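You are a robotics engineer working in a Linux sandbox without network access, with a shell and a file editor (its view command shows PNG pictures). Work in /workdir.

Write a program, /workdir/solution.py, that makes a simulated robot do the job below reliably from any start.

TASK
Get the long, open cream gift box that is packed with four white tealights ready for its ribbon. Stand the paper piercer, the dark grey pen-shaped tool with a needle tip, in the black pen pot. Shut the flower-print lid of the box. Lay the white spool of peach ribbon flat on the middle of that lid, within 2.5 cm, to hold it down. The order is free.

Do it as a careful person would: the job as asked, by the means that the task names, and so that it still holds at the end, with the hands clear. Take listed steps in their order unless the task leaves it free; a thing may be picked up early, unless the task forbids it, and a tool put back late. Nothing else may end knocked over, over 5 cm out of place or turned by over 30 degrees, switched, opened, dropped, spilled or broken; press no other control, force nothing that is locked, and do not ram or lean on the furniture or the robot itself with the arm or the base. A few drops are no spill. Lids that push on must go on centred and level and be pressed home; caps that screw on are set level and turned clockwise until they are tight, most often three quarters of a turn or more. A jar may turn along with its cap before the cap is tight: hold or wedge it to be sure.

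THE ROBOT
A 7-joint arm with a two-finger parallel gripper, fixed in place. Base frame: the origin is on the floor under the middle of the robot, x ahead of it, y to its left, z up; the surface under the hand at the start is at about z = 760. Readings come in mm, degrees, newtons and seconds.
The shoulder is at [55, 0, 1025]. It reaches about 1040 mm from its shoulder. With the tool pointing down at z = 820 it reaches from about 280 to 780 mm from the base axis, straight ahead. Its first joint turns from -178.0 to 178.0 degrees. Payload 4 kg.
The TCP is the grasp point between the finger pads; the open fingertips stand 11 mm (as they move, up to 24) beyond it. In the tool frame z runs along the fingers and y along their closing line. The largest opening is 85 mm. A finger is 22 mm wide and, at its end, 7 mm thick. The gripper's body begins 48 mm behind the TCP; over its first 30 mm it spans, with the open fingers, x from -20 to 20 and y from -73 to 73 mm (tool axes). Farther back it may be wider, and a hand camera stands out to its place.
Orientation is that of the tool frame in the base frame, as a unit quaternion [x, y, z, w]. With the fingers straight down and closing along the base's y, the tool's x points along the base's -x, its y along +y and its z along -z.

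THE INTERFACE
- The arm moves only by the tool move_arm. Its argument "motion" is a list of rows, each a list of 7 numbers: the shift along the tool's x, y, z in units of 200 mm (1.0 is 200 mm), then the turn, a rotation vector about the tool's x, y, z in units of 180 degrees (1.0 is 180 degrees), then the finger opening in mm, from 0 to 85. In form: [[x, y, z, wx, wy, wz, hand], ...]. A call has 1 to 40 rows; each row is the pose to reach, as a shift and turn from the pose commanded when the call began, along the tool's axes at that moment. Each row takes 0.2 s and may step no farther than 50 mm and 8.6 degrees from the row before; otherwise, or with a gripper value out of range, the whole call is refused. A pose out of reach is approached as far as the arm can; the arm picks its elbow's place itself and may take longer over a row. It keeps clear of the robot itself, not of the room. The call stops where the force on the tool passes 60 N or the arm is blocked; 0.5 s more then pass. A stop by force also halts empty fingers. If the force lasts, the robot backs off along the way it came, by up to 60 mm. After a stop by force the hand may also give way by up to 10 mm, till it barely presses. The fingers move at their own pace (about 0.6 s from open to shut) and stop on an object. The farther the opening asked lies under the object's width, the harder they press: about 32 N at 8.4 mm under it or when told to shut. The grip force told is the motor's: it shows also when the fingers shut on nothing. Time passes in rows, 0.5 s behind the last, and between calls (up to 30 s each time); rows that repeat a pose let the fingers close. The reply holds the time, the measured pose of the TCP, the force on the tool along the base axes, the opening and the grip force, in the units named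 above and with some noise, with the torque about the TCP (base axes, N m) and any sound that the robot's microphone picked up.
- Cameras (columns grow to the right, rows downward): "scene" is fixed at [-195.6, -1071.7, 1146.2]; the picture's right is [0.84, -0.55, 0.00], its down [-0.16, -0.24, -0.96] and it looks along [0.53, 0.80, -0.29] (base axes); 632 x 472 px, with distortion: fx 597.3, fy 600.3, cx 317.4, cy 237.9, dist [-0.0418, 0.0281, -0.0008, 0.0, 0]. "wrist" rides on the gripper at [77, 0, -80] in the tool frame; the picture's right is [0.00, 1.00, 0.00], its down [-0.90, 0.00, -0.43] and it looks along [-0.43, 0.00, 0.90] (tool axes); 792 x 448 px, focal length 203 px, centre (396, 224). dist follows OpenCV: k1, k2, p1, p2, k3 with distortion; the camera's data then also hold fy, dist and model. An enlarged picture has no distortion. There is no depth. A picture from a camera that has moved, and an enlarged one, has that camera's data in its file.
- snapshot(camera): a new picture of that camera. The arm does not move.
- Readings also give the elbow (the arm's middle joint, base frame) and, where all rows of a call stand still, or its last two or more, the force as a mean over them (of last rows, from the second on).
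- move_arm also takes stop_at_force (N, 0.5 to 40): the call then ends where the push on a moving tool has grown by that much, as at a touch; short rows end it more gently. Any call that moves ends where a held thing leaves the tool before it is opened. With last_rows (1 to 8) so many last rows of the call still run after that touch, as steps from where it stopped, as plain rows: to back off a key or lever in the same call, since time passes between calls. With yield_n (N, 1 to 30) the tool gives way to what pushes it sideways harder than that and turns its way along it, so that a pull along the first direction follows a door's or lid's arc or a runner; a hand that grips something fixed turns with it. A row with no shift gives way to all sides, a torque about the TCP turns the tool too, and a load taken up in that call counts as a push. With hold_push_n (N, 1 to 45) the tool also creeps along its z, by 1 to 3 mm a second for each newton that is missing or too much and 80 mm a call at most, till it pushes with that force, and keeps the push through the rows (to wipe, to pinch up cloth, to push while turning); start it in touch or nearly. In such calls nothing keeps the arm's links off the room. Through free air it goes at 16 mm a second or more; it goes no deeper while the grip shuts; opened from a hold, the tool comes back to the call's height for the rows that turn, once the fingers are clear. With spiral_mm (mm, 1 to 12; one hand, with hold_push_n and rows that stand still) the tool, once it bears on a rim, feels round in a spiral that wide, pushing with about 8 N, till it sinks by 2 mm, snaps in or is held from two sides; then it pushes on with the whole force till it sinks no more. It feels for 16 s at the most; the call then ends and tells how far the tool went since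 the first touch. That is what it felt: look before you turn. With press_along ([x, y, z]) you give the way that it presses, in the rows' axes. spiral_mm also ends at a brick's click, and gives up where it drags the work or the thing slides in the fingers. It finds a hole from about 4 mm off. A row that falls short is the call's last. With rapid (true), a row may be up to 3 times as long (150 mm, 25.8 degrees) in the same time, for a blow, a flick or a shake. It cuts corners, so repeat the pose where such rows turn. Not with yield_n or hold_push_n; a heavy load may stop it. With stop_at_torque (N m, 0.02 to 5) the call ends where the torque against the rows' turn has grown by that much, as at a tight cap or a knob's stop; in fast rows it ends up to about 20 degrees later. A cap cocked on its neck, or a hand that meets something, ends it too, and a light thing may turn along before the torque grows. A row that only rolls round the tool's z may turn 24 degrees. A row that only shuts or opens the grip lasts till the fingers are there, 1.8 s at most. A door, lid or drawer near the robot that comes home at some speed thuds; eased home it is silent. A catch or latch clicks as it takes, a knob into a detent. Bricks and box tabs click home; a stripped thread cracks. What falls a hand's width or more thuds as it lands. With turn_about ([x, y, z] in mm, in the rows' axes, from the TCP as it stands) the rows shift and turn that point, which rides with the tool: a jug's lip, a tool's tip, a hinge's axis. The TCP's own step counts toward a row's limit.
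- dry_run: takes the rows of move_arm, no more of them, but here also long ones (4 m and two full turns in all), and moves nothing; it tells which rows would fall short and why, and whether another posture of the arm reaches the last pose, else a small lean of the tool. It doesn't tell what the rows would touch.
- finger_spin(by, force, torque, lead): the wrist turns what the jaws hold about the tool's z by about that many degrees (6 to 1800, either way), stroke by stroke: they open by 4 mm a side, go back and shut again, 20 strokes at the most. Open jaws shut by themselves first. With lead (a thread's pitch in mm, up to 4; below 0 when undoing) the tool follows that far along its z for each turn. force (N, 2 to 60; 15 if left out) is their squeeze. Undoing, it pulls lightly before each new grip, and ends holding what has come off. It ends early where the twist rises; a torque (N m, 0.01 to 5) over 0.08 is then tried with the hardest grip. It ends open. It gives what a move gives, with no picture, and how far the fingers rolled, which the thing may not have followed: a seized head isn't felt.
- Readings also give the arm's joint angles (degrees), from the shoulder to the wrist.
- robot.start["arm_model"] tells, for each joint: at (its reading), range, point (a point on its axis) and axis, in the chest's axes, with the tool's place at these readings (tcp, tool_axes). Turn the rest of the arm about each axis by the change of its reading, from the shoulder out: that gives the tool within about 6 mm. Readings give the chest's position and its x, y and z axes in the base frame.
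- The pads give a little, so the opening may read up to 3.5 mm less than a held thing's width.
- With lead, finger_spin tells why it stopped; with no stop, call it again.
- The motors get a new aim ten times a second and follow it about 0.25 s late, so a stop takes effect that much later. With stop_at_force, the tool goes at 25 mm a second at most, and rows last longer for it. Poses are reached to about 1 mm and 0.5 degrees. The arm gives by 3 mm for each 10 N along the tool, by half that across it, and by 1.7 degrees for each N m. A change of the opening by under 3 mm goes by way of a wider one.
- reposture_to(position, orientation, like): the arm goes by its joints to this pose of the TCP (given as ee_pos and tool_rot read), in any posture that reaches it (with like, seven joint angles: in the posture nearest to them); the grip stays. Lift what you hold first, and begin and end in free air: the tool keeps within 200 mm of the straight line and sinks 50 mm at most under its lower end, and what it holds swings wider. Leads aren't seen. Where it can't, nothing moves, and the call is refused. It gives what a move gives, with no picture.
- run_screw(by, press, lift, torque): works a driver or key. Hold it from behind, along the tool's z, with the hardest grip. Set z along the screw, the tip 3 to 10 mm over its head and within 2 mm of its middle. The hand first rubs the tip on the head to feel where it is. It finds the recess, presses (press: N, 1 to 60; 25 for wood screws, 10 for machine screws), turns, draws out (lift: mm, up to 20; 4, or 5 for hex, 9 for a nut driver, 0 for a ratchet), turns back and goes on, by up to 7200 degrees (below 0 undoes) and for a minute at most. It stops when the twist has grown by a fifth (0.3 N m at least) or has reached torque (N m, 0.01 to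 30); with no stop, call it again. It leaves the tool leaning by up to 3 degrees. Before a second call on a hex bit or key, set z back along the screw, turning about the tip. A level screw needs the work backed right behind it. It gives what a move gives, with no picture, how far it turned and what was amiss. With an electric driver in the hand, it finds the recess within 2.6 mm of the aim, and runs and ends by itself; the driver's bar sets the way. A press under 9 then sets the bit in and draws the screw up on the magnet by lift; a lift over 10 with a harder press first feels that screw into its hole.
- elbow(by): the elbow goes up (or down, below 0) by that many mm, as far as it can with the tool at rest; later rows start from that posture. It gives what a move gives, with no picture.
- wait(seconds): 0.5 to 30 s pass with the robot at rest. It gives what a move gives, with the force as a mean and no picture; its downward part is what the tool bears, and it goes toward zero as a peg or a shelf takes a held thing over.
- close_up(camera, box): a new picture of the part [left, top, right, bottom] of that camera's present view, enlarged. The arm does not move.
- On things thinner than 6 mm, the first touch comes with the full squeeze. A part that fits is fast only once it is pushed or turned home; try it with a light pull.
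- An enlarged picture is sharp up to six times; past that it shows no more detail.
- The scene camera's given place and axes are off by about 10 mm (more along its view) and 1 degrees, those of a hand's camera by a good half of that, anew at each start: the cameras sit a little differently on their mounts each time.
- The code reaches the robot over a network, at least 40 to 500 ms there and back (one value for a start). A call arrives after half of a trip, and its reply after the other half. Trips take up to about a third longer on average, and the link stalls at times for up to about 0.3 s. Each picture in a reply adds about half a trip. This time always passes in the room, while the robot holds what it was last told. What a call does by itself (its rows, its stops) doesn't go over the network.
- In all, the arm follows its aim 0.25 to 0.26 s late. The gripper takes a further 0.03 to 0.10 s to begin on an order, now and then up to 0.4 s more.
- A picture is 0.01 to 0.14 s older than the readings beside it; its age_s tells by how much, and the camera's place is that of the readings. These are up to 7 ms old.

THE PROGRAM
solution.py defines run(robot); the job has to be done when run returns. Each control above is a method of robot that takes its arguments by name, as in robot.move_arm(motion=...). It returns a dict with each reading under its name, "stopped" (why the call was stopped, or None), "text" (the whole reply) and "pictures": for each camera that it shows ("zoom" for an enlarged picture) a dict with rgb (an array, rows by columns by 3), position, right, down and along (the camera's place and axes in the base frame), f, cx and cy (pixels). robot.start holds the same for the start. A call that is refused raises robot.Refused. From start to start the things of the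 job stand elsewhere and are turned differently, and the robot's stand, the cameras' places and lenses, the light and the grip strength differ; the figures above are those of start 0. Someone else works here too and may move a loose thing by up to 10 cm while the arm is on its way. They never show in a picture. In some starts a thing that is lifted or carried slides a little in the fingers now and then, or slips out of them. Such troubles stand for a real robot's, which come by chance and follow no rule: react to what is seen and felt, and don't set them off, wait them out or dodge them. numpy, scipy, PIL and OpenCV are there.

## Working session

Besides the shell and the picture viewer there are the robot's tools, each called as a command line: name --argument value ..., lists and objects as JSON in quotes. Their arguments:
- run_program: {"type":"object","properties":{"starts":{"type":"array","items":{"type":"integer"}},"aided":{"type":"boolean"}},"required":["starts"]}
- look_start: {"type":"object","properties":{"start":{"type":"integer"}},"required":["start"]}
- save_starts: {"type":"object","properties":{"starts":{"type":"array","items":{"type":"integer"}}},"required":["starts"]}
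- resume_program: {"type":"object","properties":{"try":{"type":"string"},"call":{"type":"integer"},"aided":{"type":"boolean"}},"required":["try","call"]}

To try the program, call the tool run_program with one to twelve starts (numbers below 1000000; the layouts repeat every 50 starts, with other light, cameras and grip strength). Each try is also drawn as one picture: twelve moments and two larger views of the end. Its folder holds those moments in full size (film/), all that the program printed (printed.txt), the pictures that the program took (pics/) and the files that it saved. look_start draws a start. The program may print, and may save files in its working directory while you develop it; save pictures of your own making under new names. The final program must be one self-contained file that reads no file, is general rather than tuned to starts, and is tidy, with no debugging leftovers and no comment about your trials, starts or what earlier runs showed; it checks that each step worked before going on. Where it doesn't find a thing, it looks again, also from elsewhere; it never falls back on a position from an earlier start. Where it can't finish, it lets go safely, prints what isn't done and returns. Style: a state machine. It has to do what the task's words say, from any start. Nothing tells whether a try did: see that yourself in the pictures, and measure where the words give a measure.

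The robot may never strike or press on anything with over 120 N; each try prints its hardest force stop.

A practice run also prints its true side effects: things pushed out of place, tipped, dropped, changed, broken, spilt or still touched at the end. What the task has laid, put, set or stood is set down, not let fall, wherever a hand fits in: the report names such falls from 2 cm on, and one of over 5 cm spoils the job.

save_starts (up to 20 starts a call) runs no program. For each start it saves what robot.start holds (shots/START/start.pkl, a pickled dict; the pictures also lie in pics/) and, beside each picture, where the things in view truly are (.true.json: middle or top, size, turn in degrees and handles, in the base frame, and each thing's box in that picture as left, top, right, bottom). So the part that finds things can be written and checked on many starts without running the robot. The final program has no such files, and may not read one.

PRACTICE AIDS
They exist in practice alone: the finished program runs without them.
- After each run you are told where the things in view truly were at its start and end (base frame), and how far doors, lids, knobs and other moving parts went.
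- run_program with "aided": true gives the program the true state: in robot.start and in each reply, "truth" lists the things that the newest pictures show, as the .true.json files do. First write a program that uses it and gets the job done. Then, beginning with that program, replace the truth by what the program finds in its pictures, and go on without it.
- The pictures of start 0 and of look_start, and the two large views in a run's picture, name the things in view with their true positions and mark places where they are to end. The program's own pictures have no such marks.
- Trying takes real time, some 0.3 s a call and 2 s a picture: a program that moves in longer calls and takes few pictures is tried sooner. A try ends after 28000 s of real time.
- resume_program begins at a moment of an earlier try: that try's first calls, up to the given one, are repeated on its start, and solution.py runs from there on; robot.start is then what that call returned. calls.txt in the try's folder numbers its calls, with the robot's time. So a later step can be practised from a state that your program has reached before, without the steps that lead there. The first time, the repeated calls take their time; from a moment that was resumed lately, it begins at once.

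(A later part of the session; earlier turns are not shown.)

```bash
cd /workdir; ls; wc -l src/*; cat dev/build.sh; cat src/1_core.py
```

```text
dev
pics
runs
shots
solution.py
src
start0
view
  152 src/1_core.py
  209 src/2_arm.py
  177 src/3_eye.py
  386 src/4_find.py
  177 src/5_pot.py
  219 src/6_plan.py
  392 src/7_job.py
 1712 total
#!/bin/sh
cd /workdir
if [ "$1" = final ]; then cat src/[1-7]*.py > solution.py; else cat src/[1-7]*.py dev/spy.py > solution.py; fi
python -c "import ast;ast.parse(open('solution.py').read())" && wc -l solution.py
"""Get the tealight gift box ready for its ribbon.

A state machine shuts the lid, stands the paper piercer in the pen pot and lays
the ribbon spool on the lid. Things are found with the hand camera, looked at
again right before they are touched, and every step is checked afterwards.
Lengths are in mm, angles in degrees, forces in N.
"""
from collections import Counter
from contextlib import suppress
from dataclasses import dataclass, replace
from functools import lru_cache
from itertools import combinations, product

import cv2
import numpy as np
from scipy import ndimage, optimize
from scipy.spatial.transform import Rotation

UP = np.array([0.0, 0.0, 1.0])
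TABLE = 760.0
CLUTTER_HEIGHT = 45.0               # of the things that lie about on the table
OPEN = 85.0
WRIST_TURN = 145.0                  # either way from the plain posture, whatever the elbow does

BOX_LENGTH, BOX_WIDTH, BOX_HEIGHT = 162.0, 40.0, 20.0
TEALIGHT_RADIUS, TEALIGHT_PITCH, TEALIGHT_TOP = 18.0, 38.2, 16.0
SPOOL_RADIUS, SPOOL_HOLE, SPOOL_HEIGHT = 41.5, 10.0, 13.0
PIERCER_LENGTH, BARREL_LENGTH, PIERCER_RADIUS = 133.0, 111.0, 5.0
POT_RADIUS, POT_HEIGHT, POT_FLOOR, PENS_HEIGHT = 40.0, 98.0, 4.0, 180.0
PAD_LENGTH, PAD_WIDTH, PAD_HEIGHT = 433.0, 279.0, 5.0

BACK_HOLD = 22.0                    # from the piercer's back end to the pinch, past its rounded tail
OVER_PENS = PENS_HEIGHT + 8         # the needle's height before it goes down
NEEDLE_GAP = 44.0                   # the most that it may be left over the pot's floor
PEN_CLEARANCE = 7.0                 # a leaning pen slips at a light touch
ROUND_PIERCER = 24.0                # the opening with which the fingers go down round it
LET_GO = 15.0                       # the opening that frees it between the pens
ON_SPOOL = 72.0                     # the opening asked to hold the spool


class Setback(Exception):
    """A step did not go as planned; the state machine looks again and retries."""


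# --------------------------------------------------------------------------
# Geometry
# --------------------------------------------------------------------------

def norm(vector):
    return np.linalg.norm(vector, axis=-1)


def wrap(angle):
    return (angle + 180.0) % 360.0 - 180.0


def bearing(vector):
    return float(np.degrees(np.arctan2(vector[1], vector[0])))


def level(heading):
    """The horizontal unit vector of that heading."""
    return np.array([np.cos(np.radians(heading)), np.sin(np.radians(heading)), 0.0])


def at_height(point, z):
    return np.array([point[0], point[1], z], float)


def apart(a, b):
    """Horizontal distance."""
    return norm(np.asarray(a)[..., :2] - np.asarray(b)[..., :2])


def turn(axis, angle):
    return cv2.Rodrigues(np.asarray(axis, float) * np.radians(angle))[0]


def angle_between(a, b):
    return np.degrees(np.arccos(np.clip((np.trace(a.T @ b) - 1) / 2, -1, 1)))


def attitude(heading, tilt=0.0):
    """Tool axes with the camera on the side of `heading` and the fingers leaning that way."""
    return turn(UP, heading) @ turn([0, 1, 0], -tilt) @ np.diag([1.0, -1.0, -1.0])


def facing(axes):
    """The heading of an attitude."""
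    return bearing(axes[:, 1]) + 90


def ring(centre, radius):
    return centre + radius * np.array([level(heading) for heading in range(0, 360, 30)])


def grid(centre, half, cell):
    """Points of a level square grid, indexed [row along y, column along x]."""
    steps = np.arange(-half, half + cell / 2, cell)
    x, y = np.meshgrid(steps, steps)
    return np.dstack([x, y, np.zeros_like(x)]) + centre


# --------------------------------------------------------------------------
# The hand's shape, in tool axes
# --------------------------------------------------------------------------

def finger_reach(opening):
    """How far the fingertips stand beyond the TCP; their links swing as they close."""
    return np.sqrt(57.2 ** 2 - (opening / 2 - 5.1) ** 2) - 32.7


def fingertip_pose(point, axes, opening, edge=0.0):
    """The TCP's place that brings the fingertips, `edge` along their width, to that point."""
    return point - axes @ [edge, 0.0, finger_reach(opening)]


def bar(start, end, half_thickness, half_width, spacing):
    """Points on the faces of a bar that runs between two (y, z) places."""
    start, end = np.array([0, *start], float), np.array([0, *end], float)
    along = end - start
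    across = np.cross([1.0, 0, 0], along) / norm(along)
    sizes = (norm(along), 2 * half_thickness, 2 * half_width)
    a, b, c = np.meshgrid(*(np.linspace(-1, 1, int(size / spacing) + 2) for size in sizes))
    on_face = np.max(np.abs([a, b, c]), axis=0) == 1
    return (start + np.outer((a[on_face] + 1) / 2, along)
            + np.outer(b[on_face] * half_thickness, across)
            + np.outer(c[on_face] * half_width, [1, 0, 0]))


@lru_cache(maxsize=None)
def hand_parts(opening):
    """Surface points of the pads, finger links and palm, one array for each convex part."""
    gap, tip = opening / 2, finger_reach(opening)
    crank = np.array([57.0, -64.0]) + np.array([4.0, -22.0]) * opening / OPEN
    finger = [bar((gap + 3.5, tip), (gap + 3.5, tip - 38), 3.5, 11, 5),
              bar((gap + 10.5, tip - 6), (gap + 10.5, tip - 38), 3.5, 11, 5),
              bar((gap + 2, tip - 44), (gap + 32, tip - 46), 7, 13, 6),
              bar((gap + 25, tip - 47), crank, 7, 13, 7),
              bar((gap + 7, tip - 45), (13, -77), 7, 19, 8)]
    return finger + [part * [1, -1, 1] for part in finger] + [bar((0, -48), (0, -95), 40, 20, 9)]


@lru_cache(maxsize=None)
def hand_points(opening):
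    return np.vstack(hand_parts(opening))


# Spheres (x, y, z, radius) round the hand, its camera and the wrist.
HAND_SPHERES = np.array([(0, 45, -50, 32), (0, -45, -50, 32), (0, 0, -70, 40), (77, 0, -95, 28),
                         (-40, 0, -102, 28), (0, 0, -125, 58), (45, 0, -150, 48), (0, 0, -200, 50),
                         (0, 0, -255, 52), (0, 0, -310, 58)], float)
```

```bash
cd /workdir; cat src/2_arm.py src/3_eye.py
```

```text
# --------------------------------------------------------------------------
# The arm
# --------------------------------------------------------------------------

class Arm:
    """Moves the tool by absolute poses, in easy postures and clear of the pen pot."""

    def __init__(self, robot):
        self.robot = robot
        self.reading = robot.start
        model = robot.start["arm_model"]
        points = np.array(model["point"])
        self.shoulder = at_height(points[0], points[1][2]) + robot.start["chest position"]
        self.upper_arm = norm(points[3] - points[1])
        self.forearm = norm(points[5] - points[3])
        self.hand_length = norm(model["tcp"] - points[5])
        self.opening = OPEN
        self.load = np.zeros((0, 4))
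        self.pot = None
        self.position, self.axes = self.measured
        self.arrivals = 0

    @property
    def measured(self):
        return (np.array(self.reading["ee_pos"], float),
                Rotation.from_quat(self.reading["tool_rot"]).as_matrix())

    @property
    def pose(self):
        return self.position, self.axes

    @property
    def width(self):
        return self.reading["width"]

    @property
    def holding(self):
        return self.width > self.opening + 6

    def outward(self, point):
        return bearing(point - self.shoulder)

    def works_at(self, point):
        """Whether that place on the table is neither too near, too far nor behind the robot."""
        return 230 < apart(point, self.shoulder) < 960 and -135 < self.outward(point) < 90

    def posture(self, position, axes):
        """Joint angles, elbow and wrist with the elbow on top; None out of reach."""
        wrist = position - self.hand_length * axes[:, 2]
        span = wrist - self.shoulder
        cosine = ((span @ span - self.upper_arm ** 2 - self.forearm ** 2)
                  / (2 * self.upper_arm * self.forearm))
        if abs(cosine) > 1:
            return None
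        bend = np.arccos(cosine)
        lean = np.arccos(span[2] / norm(span)) - np.arctan2(
            self.forearm * np.sin(bend), self.upper_arm + self.forearm * cosine)
        swing = np.arctan2(span[1], span[0])
        out = np.array([np.cos(swing), np.sin(swing), 0.0])
        side = np.array([-out[1], out[0], 0.0])
        ahead = out * np.sin(lean + bend) + UP * np.cos(lean + bend)
        under = out * np.cos(lean + bend) - UP * np.sin(lean + bend)
        x, y, z = axes.T
        twist = np.arctan2(-z @ side, z @ under)
        hinge = side * np.cos(twist) + under * np.sin(twist)
        joints = [swing, lean, 0.0, bend, twist, np.arccos(np.clip(z @ ahead, -1, 1)),
                  np.arctan2(x @ hinge, -y @ hinge)]
        return np.degrees(joints), wrist - self.forearm * ahead, wrist

    def strain(self, position, axes):
        """How awkward a pose is for the joints; infinite near a limit or a singularity."""
        posture = self.posture(position, axes)
        if posture is None:
            return np.inf
        bend, twist, flex, roll = posture[0][3:]
        if not (16 <= bend <= 132 and 18 <= flex <= 112 and abs(twist) <= 115 and abs(roll) <= 172):
            return np.inf
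        return ((twist / 90) ** 2 + (roll / 120) ** 2 + ((flex - 65) / 70) ** 2
                + ((bend - 75) / 80) ** 2)

    def pot_gap(self, position, axes, opening=None):
        """The room between the arm, with what it holds, and the pens; a pot not yet found may be anywhere."""
        side = (self.opening if opening is None else opening) / 2 + 6
        spheres = np.vstack([HAND_SPHERES, self.load, (0, side, 5, 22), (0, -side, 5, 22)])
        centres, radii = spheres[:, :3] @ axes.T + position, spheres[:, 3]
        posture = self.posture(position, axes)
        if posture is not None:
            centres = np.vstack([centres, np.linspace(posture[2], posture[1], 5)])
            radii = np.append(radii, np.linspace(60, 110, 5))
        beside = 0 if self.pot is None else np.maximum(apart(centres, self.pot) - POT_RADIUS - 8, 0)
        above = np.maximum(centres[:, 2] - TABLE - PENS_HEIGHT, 0)
        return np.min(np.hypot(beside, above) - radii)

    def effort(self, poses, opening, least_gap=8.0):
        """The worst strain of those poses, and more the nearer one of them comes to the pot."""
        worst = max(self.strain(*pose) for pose in poses)
        if worst == np.inf:
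            return worst
        gap = min(self.pot_gap(*pose, opening) for pose in poses)
        return worst + (max(55 - gap, 0) / 15) ** 2 if gap >= least_gap else np.inf

    def within_reach(self, position, axes):
        """That place, drawn toward the shoulder as far as the outstretched arm needs."""
        span = position - self.hand_length * axes[:, 2] - self.shoulder
        longest = 0.985 * (self.upper_arm + self.forearm)
        excess = norm(span[:2]) - np.sqrt(max(longest ** 2 - span[2] ** 2, 0))
        return position - level(bearing(span)) * max(excess, 0)

    def leg(self, start, end, step, swing=7.0, curved=False):
        """Poses from start to end. The hand turns the way round that spares its last joint."""
        (p0, a0), (p1, a1) = start, end
        out0, out1 = self.outward(p0), self.outward(p1)
        spin = wrap(facing(a1) - out1) - wrap(facing(a0) - out0) + wrap(out1 - out0)
        if angle_between(a0, a1) < 20:
            spin = wrap(spin)
        rest = Rotation.from_matrix(a0.T @ turn(UP, -spin) @ a1).as_rotvec(degrees=True)
        length = norm(p1 - p0) * (1.3 if curved else 1.0)
        count = int(np.ceil(max(length / step, (abs(spin) + norm(rest)) / swing, 1e-3)))
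        poses = []
        for share in np.arange(1, count + 1) / count:
            position = p0 + (p1 - p0) * share
            axes = turn(UP, spin * share) @ a0 @ turn(rest, share)
            if curved and share < 1:
                radius = np.interp(share, [0, 1], [apart(p0, self.shoulder), apart(p1, self.shoulder)])
                round_base = self.shoulder + level(out0 + wrap(out1 - out0) * share) * radius
                position = self.within_reach(at_height(round_base, position[2]), axes)
            poses.append((position, axes))
        return poses

    def note(self, reading, aim):
        """Take in a reply, keep track of the commanded pose, and tell whether the aim was reached."""
        self.reading = reading
        position, axes = self.measured
        arrived = (not reading["stopped"] and norm(position - aim[0]) < 6
                   and angle_between(axes, aim[1]) < 2)
        self.arrivals = self.arrivals + 1 if arrived else 0
        trust = max(1 / (self.arrivals + 1), 0.25)
        error = Rotation.from_matrix(aim[1].T @ axes).as_rotvec(degrees=True)
        self.position = aim[0] + (position - aim[0]) * trust
        self.axes = aim[1] @ turn(error, trust)
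        return arrived

    def follow(self, poses, **guards):
        """Run through the poses; tell whether the last one was reached."""
        for first in range(0, len(poses), 40):
            part = poses[first:first + 40]
            rows = [[*(self.axes.T @ (position - self.position) / 200),
                     *(Rotation.from_matrix(self.axes.T @ axes).as_rotvec() / np.pi), self.opening]
                    for position, axes in part]
            if not self.note(self.robot.move_arm(motion=np.array(rows).tolist(), **guards), part[-1]):
                return False
        return True

    def move(self, position, axes=None, step=20.0, **guards):
        """Go in a straight line; tell whether the tool got there."""
        return self.follow(self.leg(self.pose, (position, self.axes if axes is None else axes), step), **guards)

    def touch(self, position, axes=None, force=3.0, step=2.5):
        """Go slowly toward that place; tell whether something stopped the tool on the way."""
        return not self.move(position, axes, step, stop_at_force=force)

    def fingers(self, opening):
        self.opening = opening
        self.follow([self.pose] * 3)
        return self.width

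    def weight(self):
        """The downward pull on the tool at rest."""
        return -self.robot.wait(seconds=1.5)["force"][2]

    def route(self, start, end, height=0.0, step=35.0, least_gap=25.0):
        """Up, across and down: the lowest way from that height on that clears the pot."""
        wanted = np.clip(min(self.pot_gap(*start), self.pot_gap(*end)) - 3, least_gap, 60)
        lowest = max(height, min(start[0][2], end[0][2]))
        for z in np.arange(lowest, max(lowest, TABLE + 380) + 1, 35):
            over_start, over_end = ((self.within_reach(at_height(p, max(p[2], z)), a), a)
                                    for p, a in (start, end))
            poses = self.leg(over_start, over_end, step, curved=True)
            if min(self.pot_gap(*pose) for pose in [over_start, *poses]) >= wanted:
                break
        if over_start[0][2] > start[0][2]:
            poses = self.leg(start, over_start, step) + poses
        if over_end[0][2] > end[0][2]:
            poses += self.leg(over_end, end, step)
        return poses

    def travel(self, position, axes, height=TABLE + 95):
        """Take the empty hand through free air to that pose; if it sticks, by way of the plain posture."""
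        if not self.follow(self.route(self.pose, (position, axes), height)):
            self.unwind()
            if not self.follow(self.route(self.pose, (position, axes), height)):
                raise Setback("the arm did not get to its aim")

    def carry(self, poses):
        if not (self.follow(poses) and self.holding):
            raise Setback("the arm did not get to its aim" if self.holding else "what was held slipped out")

    def unwind(self):
        """Rise, and take the plain posture: elbow on top, camera facing away from the base."""
        out = self.outward(self.position)
        position, axes = at_height(self.shoulder + level(out) * 450, TABLE + 310), attitude(out, 10)
        if not self.follow(self.route(self.pose, (position, axes), TABLE + 160)):
            self.move(self.within_reach(at_height(self.position, position[2]), self.axes))
        with suppress(self.robot.Refused):
            self.note(self.robot.reposture_to(
                position=position.tolist(), orientation=Rotation.from_matrix(axes).as_quat().tolist(),
                like=self.posture(position, axes)[0].tolist()), (position, axes))


# --------------------------------------------------------------------------
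# The hand camera
# --------------------------------------------------------------------------

def camera_axes(picture):
    axes = np.column_stack([picture["right"], picture["down"], picture["along"]])
    return Rotation.from_matrix(axes).as_matrix()


class View:
    """A picture in which the table is white, with its camera's place and the hand masked out."""

    def __init__(self, eye, picture, opening, held=()):
        self.eye = eye
        self.given_place, self.given_axes = np.array(picture["position"], float), camera_axes(picture)
        self.focal, self.centre = picture["f"], np.array([picture["cx"], picture["cy"]]) - 0.5
        rgb = picture["rgb"].astype(np.float32)
        self.clear = np.ones(rgb.shape[:2], np.uint8)
        place, axes = eye.mount
        for part in [*hand_parts(round(opening)), *held]:
            seen = (part - place) @ axes
            seen = seen[seen[:, 2] > 12]
            if len(seen) > 2:
                outline = cv2.convexHull((seen[:, :2] / seen[:, 2:] * self.focal + self.centre).astype(np.int32))
                cv2.fillConvexPoly(self.clear, outline, 0)
                cv2.polylines(self.clear, [outline], True, 0, int(self.focal * eye.doubt) + 1)
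        pixels = rgb[self.clear > 0] if self.clear.any() else rgb.reshape(-1, 3)
        light = pixels.mean(axis=1)
        low, high = np.percentile(light, [60, 92])
        self.colour = rgb / np.maximum(np.median(pixels[(light >= low) & (light <= high)], axis=0), 1)
        self.grey = self.colour.mean(axis=2)

    @property
    def place(self):
        return self.given_place + self.given_axes @ self.eye.shift

    @property
    def axes(self):
        return self.given_axes @ self.eye.twist

    def project(self, points):
        seen = (points - self.place) @ self.axes
        return seen[..., :2] / np.maximum(seen[..., 2:], 1e-3) * self.focal + self.centre

    def sample(self, image, points):
        """That image's values at the points, and which of the points are in sight."""
        pixels = np.clip(self.project(points), -9, 9999).astype(np.float32)
        shape = pixels.shape[:-1]
        pixels = pixels.reshape(-1, shape[-1], 2)
        values = cv2.remap(image, pixels, None, cv2.INTER_LINEAR, borderMode=cv2.BORDER_REPLICATE)
        seen = cv2.remap(self.clear, pixels, None, cv2.INTER_NEAREST)
        return values.reshape(shape + image.shape[2:]), seen.reshape(shape) > 0

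    def blurred(self, image, point, size):
        """That image without details finer than `size` at the distance of the point."""
        depth = max((point - self.place) @ self.axes[:, 2], 50)
        return cv2.GaussianBlur(image, (0, 0), max(0.4 * size * self.focal / depth, 0.3))


class Eye:
    """Aims the hand camera, takes enlarged pictures and learns how the camera sits on its mount."""

    def __init__(self, robot, arm):
        self.robot, self.arm = robot, arm
        picture = robot.start["pictures"]["wrist"]
        self.focal = picture["f"]
        self.centre = np.array([picture["cx"], picture["cy"]])
        self.size = np.array(picture["rgb"].shape[1::-1])
        position, axes = arm.measured
        self.given_mount = (axes.T @ (picture["position"] - position), axes.T @ camera_axes(picture))
        self.shift, self.twist = np.zeros(3), np.eye(3)
        self.doubt = 0.12
        self.matches = []

    @property
    def mount(self):
        """The camera's place and axes in the tool's axes."""
        place, axes = self.given_mount
        return place + axes @ self.shift, axes @ self.twist

    def enlarged(self, box, held=()):
        reply = self.robot.close_up(camera="wrist", box=[int(round(edge)) for edge in box])
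        return View(self, reply["pictures"]["zoom"], min(self.arm.width, OPEN), held)

    def picture(self, points, held=()):
        """An enlarged picture, from where the hand is, of the part that holds those points."""
        place, axes = self.mount
        seen = ((points - self.arm.position) @ self.arm.axes - place) @ axes
        pixels = seen[:, :2] / np.maximum(seen[:, 2:], 1.0) * self.focal + self.centre
        low, high = np.clip(pixels.min(axis=0), 0, self.size), np.clip(pixels.max(axis=0), 0, self.size)
        size = self.size * max(np.max((high - low) / self.size), 1 / 6)
        corner = np.clip((low + high - size) / 2, 0, self.size - size)
        return self.enlarged([*corner, *(corner + size)], held)

    def aim(self, target, place, turned=None):
        """The easiest (cost, position, axes) that has the camera at `place`, the target in plain sight."""
        mount_place, mount_axes = self.mount
        out, best = self.arm.outward(place), (np.inf, None, None)
        for offset, tilt in product(range(-120, 121, 20) if turned is None else [turned], range(-10, 51, 6)):
            axes = attitude(out + offset, tilt)
            position = place - axes @ mount_place
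            across, down, ahead = (target - place) @ axes @ mount_axes
            if ahead <= 0 or abs(across) > 0.9 * ahead or not -0.55 * ahead < down < 0.0:
                continue
            cost = self.arm.strain(position, axes) + (6 * (down / ahead + 0.28)) ** 2 + (across / ahead) ** 2
            if cost < best[0] and self.arm.pot_gap(position, axes) > 25:
                best = (cost, position, axes)
        return best

    def look(self, target, offset, half, turned=None):
        """A picture of `half` round the target from that offset, or from nearby where the arm needs it."""
        inward = -level(self.arm.outward(target))
        for rise, retreat in sorted(product((0, 40, 80, 120), (0, 30, 60, 100, 150, 200, -40, -80)),
                                    key=lambda change: change[0] + abs(change[1])):
            _, position, axes = self.aim(target, target + offset + UP * rise + inward * retreat, turned)
            if position is not None:
                self.arm.travel(position, axes)
                return self.picture(ring(target, half))
        raise Setback("no place from which to look")

    def look_around(self, target, half, height=210.0):
        """Three pictures from above, far enough apart to tell heights."""
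        out = self.arm.outward(target)
        too_far = max(apart(target, self.arm.shoulder) - 720, 0)
        middle = UP * height - level(out) * (15 + too_far)
        return [self.look(target, middle + level(out + side) * 45, half) for side in (180, 60, -60)]

    def overview(self, heading, radius=470.0):
        """A picture from high up of the whole depth of the table in that direction."""
        axes = attitude(heading, 22)
        place = at_height(self.arm.shoulder + level(heading) * radius, TABLE + 500)
        self.arm.travel(place - axes @ self.mount[0], axes, TABLE + 240)
        return self.enlarged(np.tile(self.size, 2) * [0.18, 0.0, 0.82, 0.64])

    def landmarks(self, view, centre):
        """Distinct spots round that centre: their places on the table, descriptors and sight rays."""
        points = grid(at_height(centre, TABLE + 5), 210, 0.6)
        grey, seen = view.sample(view.blurred(view.grey, centre, 0.6), points)
        keys, descriptors = cv2.SIFT_create(1500, contrastThreshold=0.02).detectAndCompute(
            np.clip(grey * 200, 0, 255).astype(np.uint8), cv2.erode(seen.astype(np.uint8), np.ones((9, 9))))
        places = points[0, 0] + 0.6 * np.array([(key.pt[0] - 0.25, key.pt[1] - 0.25, 0) for key in keys]).reshape(-1, 3)
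        return places, descriptors, (places - view.place) @ view.axes

    def calibrate(self, views, centre):
        """Adjust the camera's seat until the rays toward the same spots meet; tell whether they do."""
        marked = [(view, *self.landmarks(view, centre)) for view in views]
        for pair in combinations([entry for entry in marked if len(entry[1]) > 10], 2):
            (_, places_a, descriptors_a, _), (_, places_b, descriptors_b, _) = pair
            found = [(best.queryIdx, best.trainIdx)
                     for best, second in cv2.BFMatcher().knnMatch(descriptors_a, descriptors_b, k=2)
                     if best.distance < 0.7 * second.distance
                     and apart(places_a[best.queryIdx], places_b[best.trainIdx]) < 45]
            for indices in found[::len(found) // 120 + 1]:
                self.matches.append([np.column_stack([view.given_axes, view.given_place, rays[index]])
                                     for (view, _, _, rays), index in zip(pair, indices)])
        if len(self.matches) < 60:
            return False
        matches = np.array(self.matches)
        axes, places, rays = matches[..., :3], matches[..., 3], matches[..., 4]

        def misses(seat):
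            starts = places + axes @ seat[:3]
            ways = np.einsum("...ij,...j->...i", axes, rays @ turn(seat[3:], 1).T)
            across = np.cross(ways[:, 0], ways[:, 1])
            return np.sum((starts[:, 1] - starts[:, 0]) * across, axis=1) / norm(across)

        seat, prior = np.zeros(6), np.diag([0.02] * 3 + [2.0] * 3)
        for tolerance in np.geomspace(4, 0.3, 12):
            miss = misses(seat)
            slopes = np.column_stack([(misses(seat + step) - miss) / 1e-3 for step in np.eye(6) * 1e-3])
            weighted = slopes.T / (1 + (miss / tolerance) ** 2)
            seat -= np.linalg.solve(weighted @ slopes + prior, weighted @ miss + prior @ seat)
        self.shift, self.twist = seat[:3], turn(seat[3:], 1)
        self.doubt = 0.04
        return np.median(abs(misses(seat))) < 0.8
```

```bash
cd /workdir; cat src/4_find.py
```

```text
# --------------------------------------------------------------------------
# Finding things by their looks
# --------------------------------------------------------------------------

@dataclass(frozen=True)
class Look:
    """How a thing looks from above: a pattern of brightness on a level plane."""
    name: str
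    paint: object       # brightness at (along, across); NaN where it does not matter
    half: tuple         # half the pattern's length and width
    height: float       # of the plane over the thing's foot
    mix: tuple          # the weights of red, green and blue in the brightness
    enough: float       # the least likeness, seen from near, that tells the thing
    afar: object = None     # another look that serves better from far off

    @property
    def round(self):
        return self.half[0] == self.half[1]

    def image(self, view, point, cell):
        return view.blurred(np.clip(view.colour @ np.float32(self.mix), -0.5, 1.5), point, cell)


@dataclass
class Sighting:
    """A thing's place: the middle of its foot, and the heading of its length."""
    look: Look
    foot: np.ndarray
    heading: float
    likeness: float = 0.0

    def offsets(self, points):
        """Those points along, across and over the thing."""
        return (points - self.foot) @ turn(UP, self.heading)


def paint_open_box(along, across):
    nearest = (np.clip(np.floor(along / TEALIGHT_PITCH), -2, 1) + 0.5) * TEALIGHT_PITCH
    outside = np.maximum(abs(along) - BOX_LENGTH / 2, abs(across) - BOX_WIDTH / 2)
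    return np.select([np.hypot(along - nearest, across) < TEALIGHT_RADIUS, outside < -1, outside < 7],
                     [0.78, 0.25, 0.72], np.nan)


def paint_shut_box(along, across):
    outside = np.maximum(abs(along) - BOX_LENGTH / 2, abs(across) - BOX_WIDTH / 2)
    return np.select([outside < 0, outside < 8], [1.0, 0.62], np.nan)


def paint_box_ends(along, across):
    return np.where(abs(along) > SPOOL_RADIUS + 12, paint_shut_box(along, across), np.nan)


def paint_spool(along, across):
    radius = np.hypot(along, across)
    return np.select([radius < SPOOL_HOLE, radius < 18, radius < 35, radius < SPOOL_RADIUS, radius < 47],
                     [0.35, 0.96, np.nan, 0.96, 0.68], np.nan)


def paint_piercer(along, across):
    """Its barrel alone, which looks much the same from both ends; the dark section's length depends on the side."""
    radius = np.interp(abs(along), [0, 40, 51, BARREL_LENGTH / 2], [PIERCER_RADIUS] * 2 + [4, 2])
    outside = np.hypot(np.maximum(abs(along) - BARREL_LENGTH / 2, 0), np.maximum(abs(across) - radius, 0))
    barrel = np.select([abs(along) < 23, abs(along) > 40], [0.38, 0.7], np.nan)
    halo = np.interp(abs(along), [30, BARREL_LENGTH / 2], [0.56, 0.68])
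    return np.select([outside == 0, outside < 9], [barrel, 0.92 - (0.92 - halo) * np.exp(-outside / 6)], np.nan)


def paint_pot_foot(along, across):
    radius = np.hypot(along, across)
    return np.select([radius < POT_RADIUS + 1, radius < 55], [0.22, 0.75], np.nan)


def paint_pot_rim(along, across):
    radius = np.hypot(along, across)
    return np.select([radius < 37, radius < POT_RADIUS + 1, radius < 46], [np.nan, 0.3, 0.8], np.nan)


def paint_pad(along, across):
    outside = np.maximum(abs(along) - PAD_LENGTH / 2, abs(across) - PAD_WIDTH / 2)
    return np.select([outside < -16, outside < 0, outside < 16], [np.nan, 0.9, -0.1], np.nan)


GREY, CREAM, RED, LAVENDER = (1 / 3, 1 / 3, 1 / 3), (1, 1, -1), (1, 0, 0), (0, -18, 18)
OPEN_BOX = Look("gift box", paint_open_box, (90, 28), TEALIGHT_TOP, GREY, 0.6)
SHUT_BOX = Look("gift box", paint_shut_box, (90, 29), BOX_HEIGHT, CREAM, 0.5)
BOX_ENDS = Look("gift box", paint_box_ends, (90, 29), BOX_HEIGHT, CREAM, 0.5)
SPOOL = Look("ribbon spool", paint_spool, (48, 48), SPOOL_HEIGHT, RED, 0.35)
PIERCER = Look("paper piercer", paint_piercer, (66, 15), PIERCER_RADIUS, RED, 0.6)
POT_FOOT = Look("pen pot", paint_pot_foot, (56, 56), 4.0, GREY, 0.6)
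POT_RIM = Look("pen pot", paint_pot_rim, (47, 47), POT_HEIGHT - 2, GREY, 0.27, POT_FOOT)
PAD = Look("paper pad", paint_pad, (233, 156), PAD_HEIGHT, LAVENDER, 0.6)


@lru_cache(maxsize=None)
def pattern(look, cell, heading=0.0):
    """The look's brightness on a square grid, and which cells matter."""
    points = grid(np.zeros(3), cell * np.ceil(np.hypot(*look.half) / cell), cell) @ turn(UP, heading)
    nudges = product(np.linspace(-0.7, 0.7, 4) * cell, repeat=2)
    shades = np.mean([look.paint(points[..., 0] + a, points[..., 1] + b) for a, b in nudges], axis=0)
    return points, np.nan_to_num(shades).astype(np.float32), np.isfinite(shades)


def concordance(shades, mean, square, product_mean):
    """1 where a picture, given by its moments, has the pattern's shape, contrast and brightness."""
    spread = shades.var() + square - mean ** 2 + 0.1 * (mean - shades.mean()) ** 2
    return 2 * (product_mean - mean * shades.mean()) / spread


def pattern_fits(look, views, points, cell):
    """For each heading, how well the views show the look round each point."""
    centre = points.mean(axis=(0, 1))
    maps = [view.sample(look.image(view, centre, cell), points) for view in views]
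    for heading in [0.0] if look.round else np.arange(0.0, 180.0, 5.0):
        _, shades, matters = pattern(look, cell, heading)
        weights = matters.astype(np.float32) / matters.sum()
        total, witnesses = 0.0, 0.05
        for image, seen in maps:
            in_sight, *moments = (
                cv2.filter2D(layer, -1, kernel, borderType=cv2.BORDER_CONSTANT)
                for layer, kernel in ((seen.astype(np.float32), weights), (image, weights),
                                      (image ** 2, weights), (image, weights * shades)))
            total += (in_sight > 0.9) * concordance(shades[matters], *moments)
            witnesses += in_sight > 0.9
        yield heading, total / witnesses


def dark_bar_fits(views, points, cell):
    """For each heading, how clearly a dark grey bar shows that, unlike a shadow, has pale grey ends."""
    centre = points.mean(axis=(0, 1))
    maps = [view.sample(view.blurred(view.colour, centre, cell), points) for view in views]
    witnesses = sum(seen for _, seen in maps)
    colour = sum(image * seen[..., None] for image, seen in maps) / np.float32(witnesses.clip(1)[..., None])
    grey, brightest = colour.mean(axis=2), colour.max(axis=2)
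    in_sight = ndimage.binary_erosion(witnesses, iterations=round(20 / cell))
    for heading in np.arange(0.0, 180.0, 5.0):
        offsets = (grid(np.zeros(3), cell * np.ceil(54 / cell), cell) @ turn(UP, heading))[..., :2]

        def patch(image, middle, half):
            inside = np.all(abs(offsets - middle) < half, axis=2)
            return cv2.filter2D(image, -1, np.float32(inside / inside.sum()), borderType=cv2.BORDER_CONSTANT)

        core = np.array([patch(brightest, (along, 0), (8, 3.5)) for along in (-14, 0, 14)])
        ends = np.array([patch(grey, (along, 0), (5, 3)) for along in (-47, 47)])
        flanks = sum(patch(grey, (0, across), (21, 3)) for across in (-10, 10)) / 2
        contrast = np.minimum(ends.min(axis=0), flanks).clip(None, 0.7) - core.max(axis=0)
        too_black, too_white = (0.3 - core.min(axis=0)).clip(0), (ends.max(axis=0) - 0.75).clip(0)
        yield heading, (3 * contrast - 6 * too_black - 1.5 * too_white) * in_sight


def search(look, views, centre, half, cell, count=1):
    """Rough sightings within `half` of the centre, the likeliest first."""
    points = grid(centre + UP * look.height, half + look.half[0], cell)
    best, headings = np.zeros((2, *points.shape[:2]))
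    fits = dark_bar_fits(views, points, cell) if look is PIERCER else pattern_fits(look, views, points, cell)
    for heading, fit in fits:
        headings[fit > best] = heading
        best = np.maximum(best, fit)
    sightings = []
    for _ in range(count):
        peak = np.unravel_index(best.argmax(), best.shape)
        sightings.append(Sighting(look, points[peak] - UP * look.height, headings[peak], best[peak]))
        best[apart(points, points[peak]) < look.half[0]] = 0
    return sightings


def fit_pattern(rough, views, cell, part=True):
    """The place near a rough sighting at which that part of its pattern fits all views best.

    The likeness is the worst view's. One view cannot tell the height, which then stays as it is.
    """
    look = rough.look
    points, shades, matters = pattern(look, cell)
    points, shades = points[matters & part] + UP * look.height, shades[matters & part]
    images = [look.image(view, rough.foot, cell) for view in views]
    free = np.eye(4)[[True, True, len(views) > 1, not look.round]]

    def likenesses(change):
        *shift, spin = change @ free
        placed = points @ turn(UP, rough.heading + spin).T + rough.foot + shift
        for view, image in zip(views, images):
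            values, seen = view.sample(image, placed)
            values, wanted = values[seen], shades[seen]
            yield (concordance(wanted, values.mean(), np.mean(values ** 2), np.mean(values * wanted))
                   if seen.mean() > 0.6 else 0.0)

    change = np.zeros(len(free))
    for reach in (3.0, 1.0):
        simplex = change + reach * np.vstack([np.zeros(len(free)), np.eye(len(free))])
        change = optimize.minimize(lambda c: -sum(likenesses(c)), change, method="Nelder-Mead", options=dict(
            initial_simplex=simplex, xatol=0.05, fatol=1e-3, maxfev=200)).x
    *shift, spin = change @ free
    return Sighting(look, rough.foot + shift, rough.heading + spin, min(likenesses(change)))


def refine(rough, views, cell=1.0):
    """The best fit near a rough sighting. The piercer may have one flank in a neighbour's shadow."""
    fits = [fit_pattern(rough, views, cell)]
    if rough.look is PIERCER:
        across = pattern(PIERCER, cell)[0][..., 1]
        halves = [fit_pattern(rough, views, cell, side * across < PIERCER_RADIUS - 1) for side in (-1, 1)]
        fits += [replace(fit, likeness=fit.likeness - 0.15) for fit in halves]
    return max(fits, key=lambda fit: fit.likeness)


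def close_sightings(looks, views, centre, half):
    """Fits that are good enough and lie on or just over the table, the best first."""
    fits = [refine(rough, views) for look in looks for rough in search(look, views, centre, half, 2.0, 3)]
    return sorted((fit for fit in fits
                   if fit.likeness >= fit.look.enough and -12 < fit.foot[2] - TABLE < CLUTTER_HEIGHT),
                  key=lambda fit: fit.look.enough - fit.likeness)


def needle_evidence(views, barrel, heading):
    """How clearly a thin line runs on from the barrel's end in that direction; its shadow makes it seem low."""
    along, across = np.meshgrid(BARREL_LENGTH / 2 + np.arange(3, 17, 0.25), np.arange(-7, 7.1, 0.25))
    points = (barrel.foot + UP * (PIERCER_RADIUS + 4) + along[..., None] * level(heading)
              + across[..., None] * level(heading + 90))
    evidence = []
    for view in views:
        grey, seen = view.sample(view.grey, points)
        ridge = np.median(abs(grey[5:-5] - (grey[:-10] + grey[10:]) / 2), axis=1)
        on_axis = abs(across[5:-5, 0]) < 2.5
        evidence.append((ridge[on_axis].max() - ridge[~on_axis].max()) * seen.all())
    return np.mean(evidence)


def lid_evidence(views, box, heading):
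    """How much of the lid's cream card stands over the box's long edge in that direction."""
    along, rise = np.meshgrid(np.arange(-70, 71, 2.0), np.arange(8, 36, 2.0))
    points = (box.foot + level(heading) * BOX_WIDTH / 2 + along[..., None] * level(heading + 90)
              + UP * BOX_HEIGHT + rise[..., None] * (UP + 0.25 * level(heading)))
    evidence = []
    for view in views:
        colour, seen = view.sample(view.colour, points)
        evidence.append(np.mean((colour[..., 0] - colour[..., 2]) / colour.mean(axis=2).clip(0.2) * seen))
    return np.mean(evidence)


def colours_at(views, points):
    """Hue, saturation and value of what the views show at those points."""
    colours = np.vstack([view.sample(view.colour, points)[0] for view in views])
    return cv2.cvtColor(colours[None], cv2.COLOR_RGB2HSV)[0].T


def ribbon_share(views, spool):
    """How much of the spool's top is covered by loose ribbon, which spoils its look."""
    points = grid(spool.foot + UP * SPOOL_HEIGHT, SPOOL_RADIUS, 1.5)
    hue, saturation, value = colours_at(views, points[apart(points, spool.foot) < SPOOL_RADIUS])
    return np.mean((abs(hue - 25) < 10) & (saturation > 0.2) & (value > 0.5))


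def flower_share(views, box):
    """How much of the lid is printed in bright colours."""
    points = grid(box.foot + UP * BOX_HEIGHT, BOX_LENGTH / 2, 1.0)
    on_lid = np.all(abs(box.offsets(points)[..., :2]) < [BOX_LENGTH / 2 - 3, BOX_WIDTH / 2 - 3], axis=2)
    _, saturation, value = colours_at(views, points[on_lid])
    return np.mean((saturation > 0.25) & (value > 0.75))


def slip_mark(view, axis, across):
    """Along the held piercer's axis from the fingers outward, the index at which its dark section ends."""
    grey, _ = view.sample(view.grey, axis[:, None] + np.multiply.outer(np.arange(-2, 2.1, 0.5), across))
    profile = ndimage.median_filter(np.median(grey, axis=1), 5)
    return int(np.argmax(profile > 1.3 * np.median(profile[:20]) + 0.04))


class TableMap:
    """Which parts of the table are bare: plain, pale and hardly tinted in at least one of the views."""

    def __init__(self, views, centre, half, cell, tint):
        self.cell = cell
        self.points = grid(at_height(centre, TABLE + 3), half, cell)
        self.bare = np.zeros(self.points.shape[:2], bool)
        for view in views:
            colour, seen = view.sample(view.blurred(view.colour, centre, 6.0), self.points)
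            grey = colour.mean(axis=2)
            slope = np.hypot(*np.gradient(grey, cell)) / grey.clip(0.1)
            plain = (slope < 0.014) & (grey > 0.6) & (np.ptp(colour, axis=2) < tint * grey)
            self.bare |= ndimage.binary_erosion(seen & plain)
        self.distances = None

    def mark(self, bare=False, taken=False):
        """Correct the map by what is known, and measure its distances."""
        speck = cv2.getStructuringElement(cv2.MORPH_ELLIPSE, (2 * int(7 / self.cell) + 1,) * 2)
        free = ndimage.binary_opening((self.bare | bare) & np.logical_not(taken), speck)
        self.distances = (ndimage.distance_transform_edt(free) - ndimage.distance_transform_edt(~free)) * self.cell

    def room(self, points):
        """How far the points are from the nearest thing or edge; below zero within a thing or its shadow."""
        cells = np.rint((points - self.points[0, 0])[..., :2] / self.cell).astype(int).clip(0, len(self.bare) - 1)
        return self.distances[cells[..., 1], cells[..., 0]]

    def crowding(self, points, margin=0.0):
        """How deep those points reach into things; the lower a point, the more it counts."""
        lowness = np.clip((TABLE + CLUTTER_HEIGHT - points[:, 2]) / (CLUTTER_HEIGHT - 15), 0, 1)
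        return np.max(np.maximum(margin - self.room(points), 0) * lowness)


def beyond_pad(pad, points):
    """How far the points lie outside the pad's edge; below zero on the pad."""
    beyond = abs(pad.offsets(points)[..., :2]) - [PAD_LENGTH / 2, PAD_WIDTH / 2]
    return norm(beyond.clip(0)) + beyond.max(axis=-1).clip(None, 0)


def beside_piercer(piercer, points):
    """How far the points lie from the piercer's axis."""
    along, across = np.moveaxis(abs(piercer.offsets(points)[..., :2]), -1, 0)
    return np.hypot((along - PIERCER_LENGTH / 2).clip(0), across)


class Scout:
    """Surveys the table and finds things on it, wherever they have got to."""

    def __init__(self, arm, eye):
        self.arm, self.eye = arm, eye
        self.surveys = 0
        self.overviews = []
        self.area = None
        self.pad = None
        self.places = {}
        self.misleads = []

    def survey(self):
        """Picture the table from high up; later surveys sweep wider and from other places."""
        wider = 17.5 * min(self.surveys, 2)
        self.surveys += 1
        headings = np.arange(-95 - wider, 11 + wider, 35)
        self.arm.unwind()
        if self.arm.outward(self.arm.position) > headings.mean():
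            headings = headings[::-1]
        self.overviews = [self.eye.overview(heading) for heading in headings]
        rim = self.arm.shoulder + 950 * np.array([level(heading) for heading in headings])
        low, high = rim.min(axis=0), rim.max(axis=0)
        self.area = at_height((low + high) / 2, TABLE + 3), np.max(high - low) / 2 + 100

    def likeliest(self, looks, views, centre, half, count=3):
        """Places within reach at which the views suggest the thing; those that have misled come later."""
        for look in looks:
            found = [rough for rough in search(look.afar or look, views, centre, half, 2.5, 20)
                     if rough.likeness > 0.5 * look.enough and self.arm.works_at(rough.foot)]
            found.sort(key=lambda s: -s.likeness * 0.7 ** sum(apart(s.foot, place) < 40 for place in self.misleads))
            yield from (rough.foot for rough in found[:count])

    def leads(self, looks):
        """Places at which to look: where the thing was, round about there, then all over the table."""
        place = self.places.get(looks[0].name)
        if place is None:
            yield from self.likeliest(looks, self.overviews, *self.area)
        else:
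            yield place
            inward = -level(self.arm.outward(place))
            wide = self.eye.look(place, UP * 420 + inward * 80, 320)
            yield from self.likeliest(looks, [wide], at_height(place, TABLE + 3), 240, 2)
        self.survey()
        yield from self.likeliest(looks, self.overviews, *self.area)

    def locate(self, *looks, half=115.0, confirm=lambda sighting, views: True):
        """A close sighting of a thing that has one of those looks, and the views that show it."""
        for place in self.leads(looks):
            self.misleads.append(place)
            with suppress(Setback):
                views = self.eye.look_around(place + UP * looks[0].height, half)
                for found in close_sightings(looks, views, place, 40):
                    if confirm(found, views):
                        self.places[found.look.name], self.misleads = found.foot, []
                        return found, views
        raise Setback(f"the {looks[0].name} was not found")

    def find_pad(self, near):
        """A bright picture washes out the pad's tint, so several may be needed."""
        fits = []
        for aside in (0, -8, 8, -16, 16):
            view = self.eye.overview(self.arm.outward(near) + aside)
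            fits.append(refine(search(PAD, [view], at_height(near, TABLE), 250, 5.0)[0], [view], 2.0))
            if fits[-1].likeness > PAD.enough:
                break
        self.pad = max(fits, key=lambda fit: fit.likeness)

    def settled(self, sighting, slack):
        """That sighting, set on the table or the pad unless it is more than `slack` above them."""
        ground = TABLE + PAD_HEIGHT * (beyond_pad(self.pad, sighting.foot) < 0)
        if sighting.foot[2] > ground + slack:
            return sighting
        return replace(sighting, foot=at_height(sighting.foot, ground))
```

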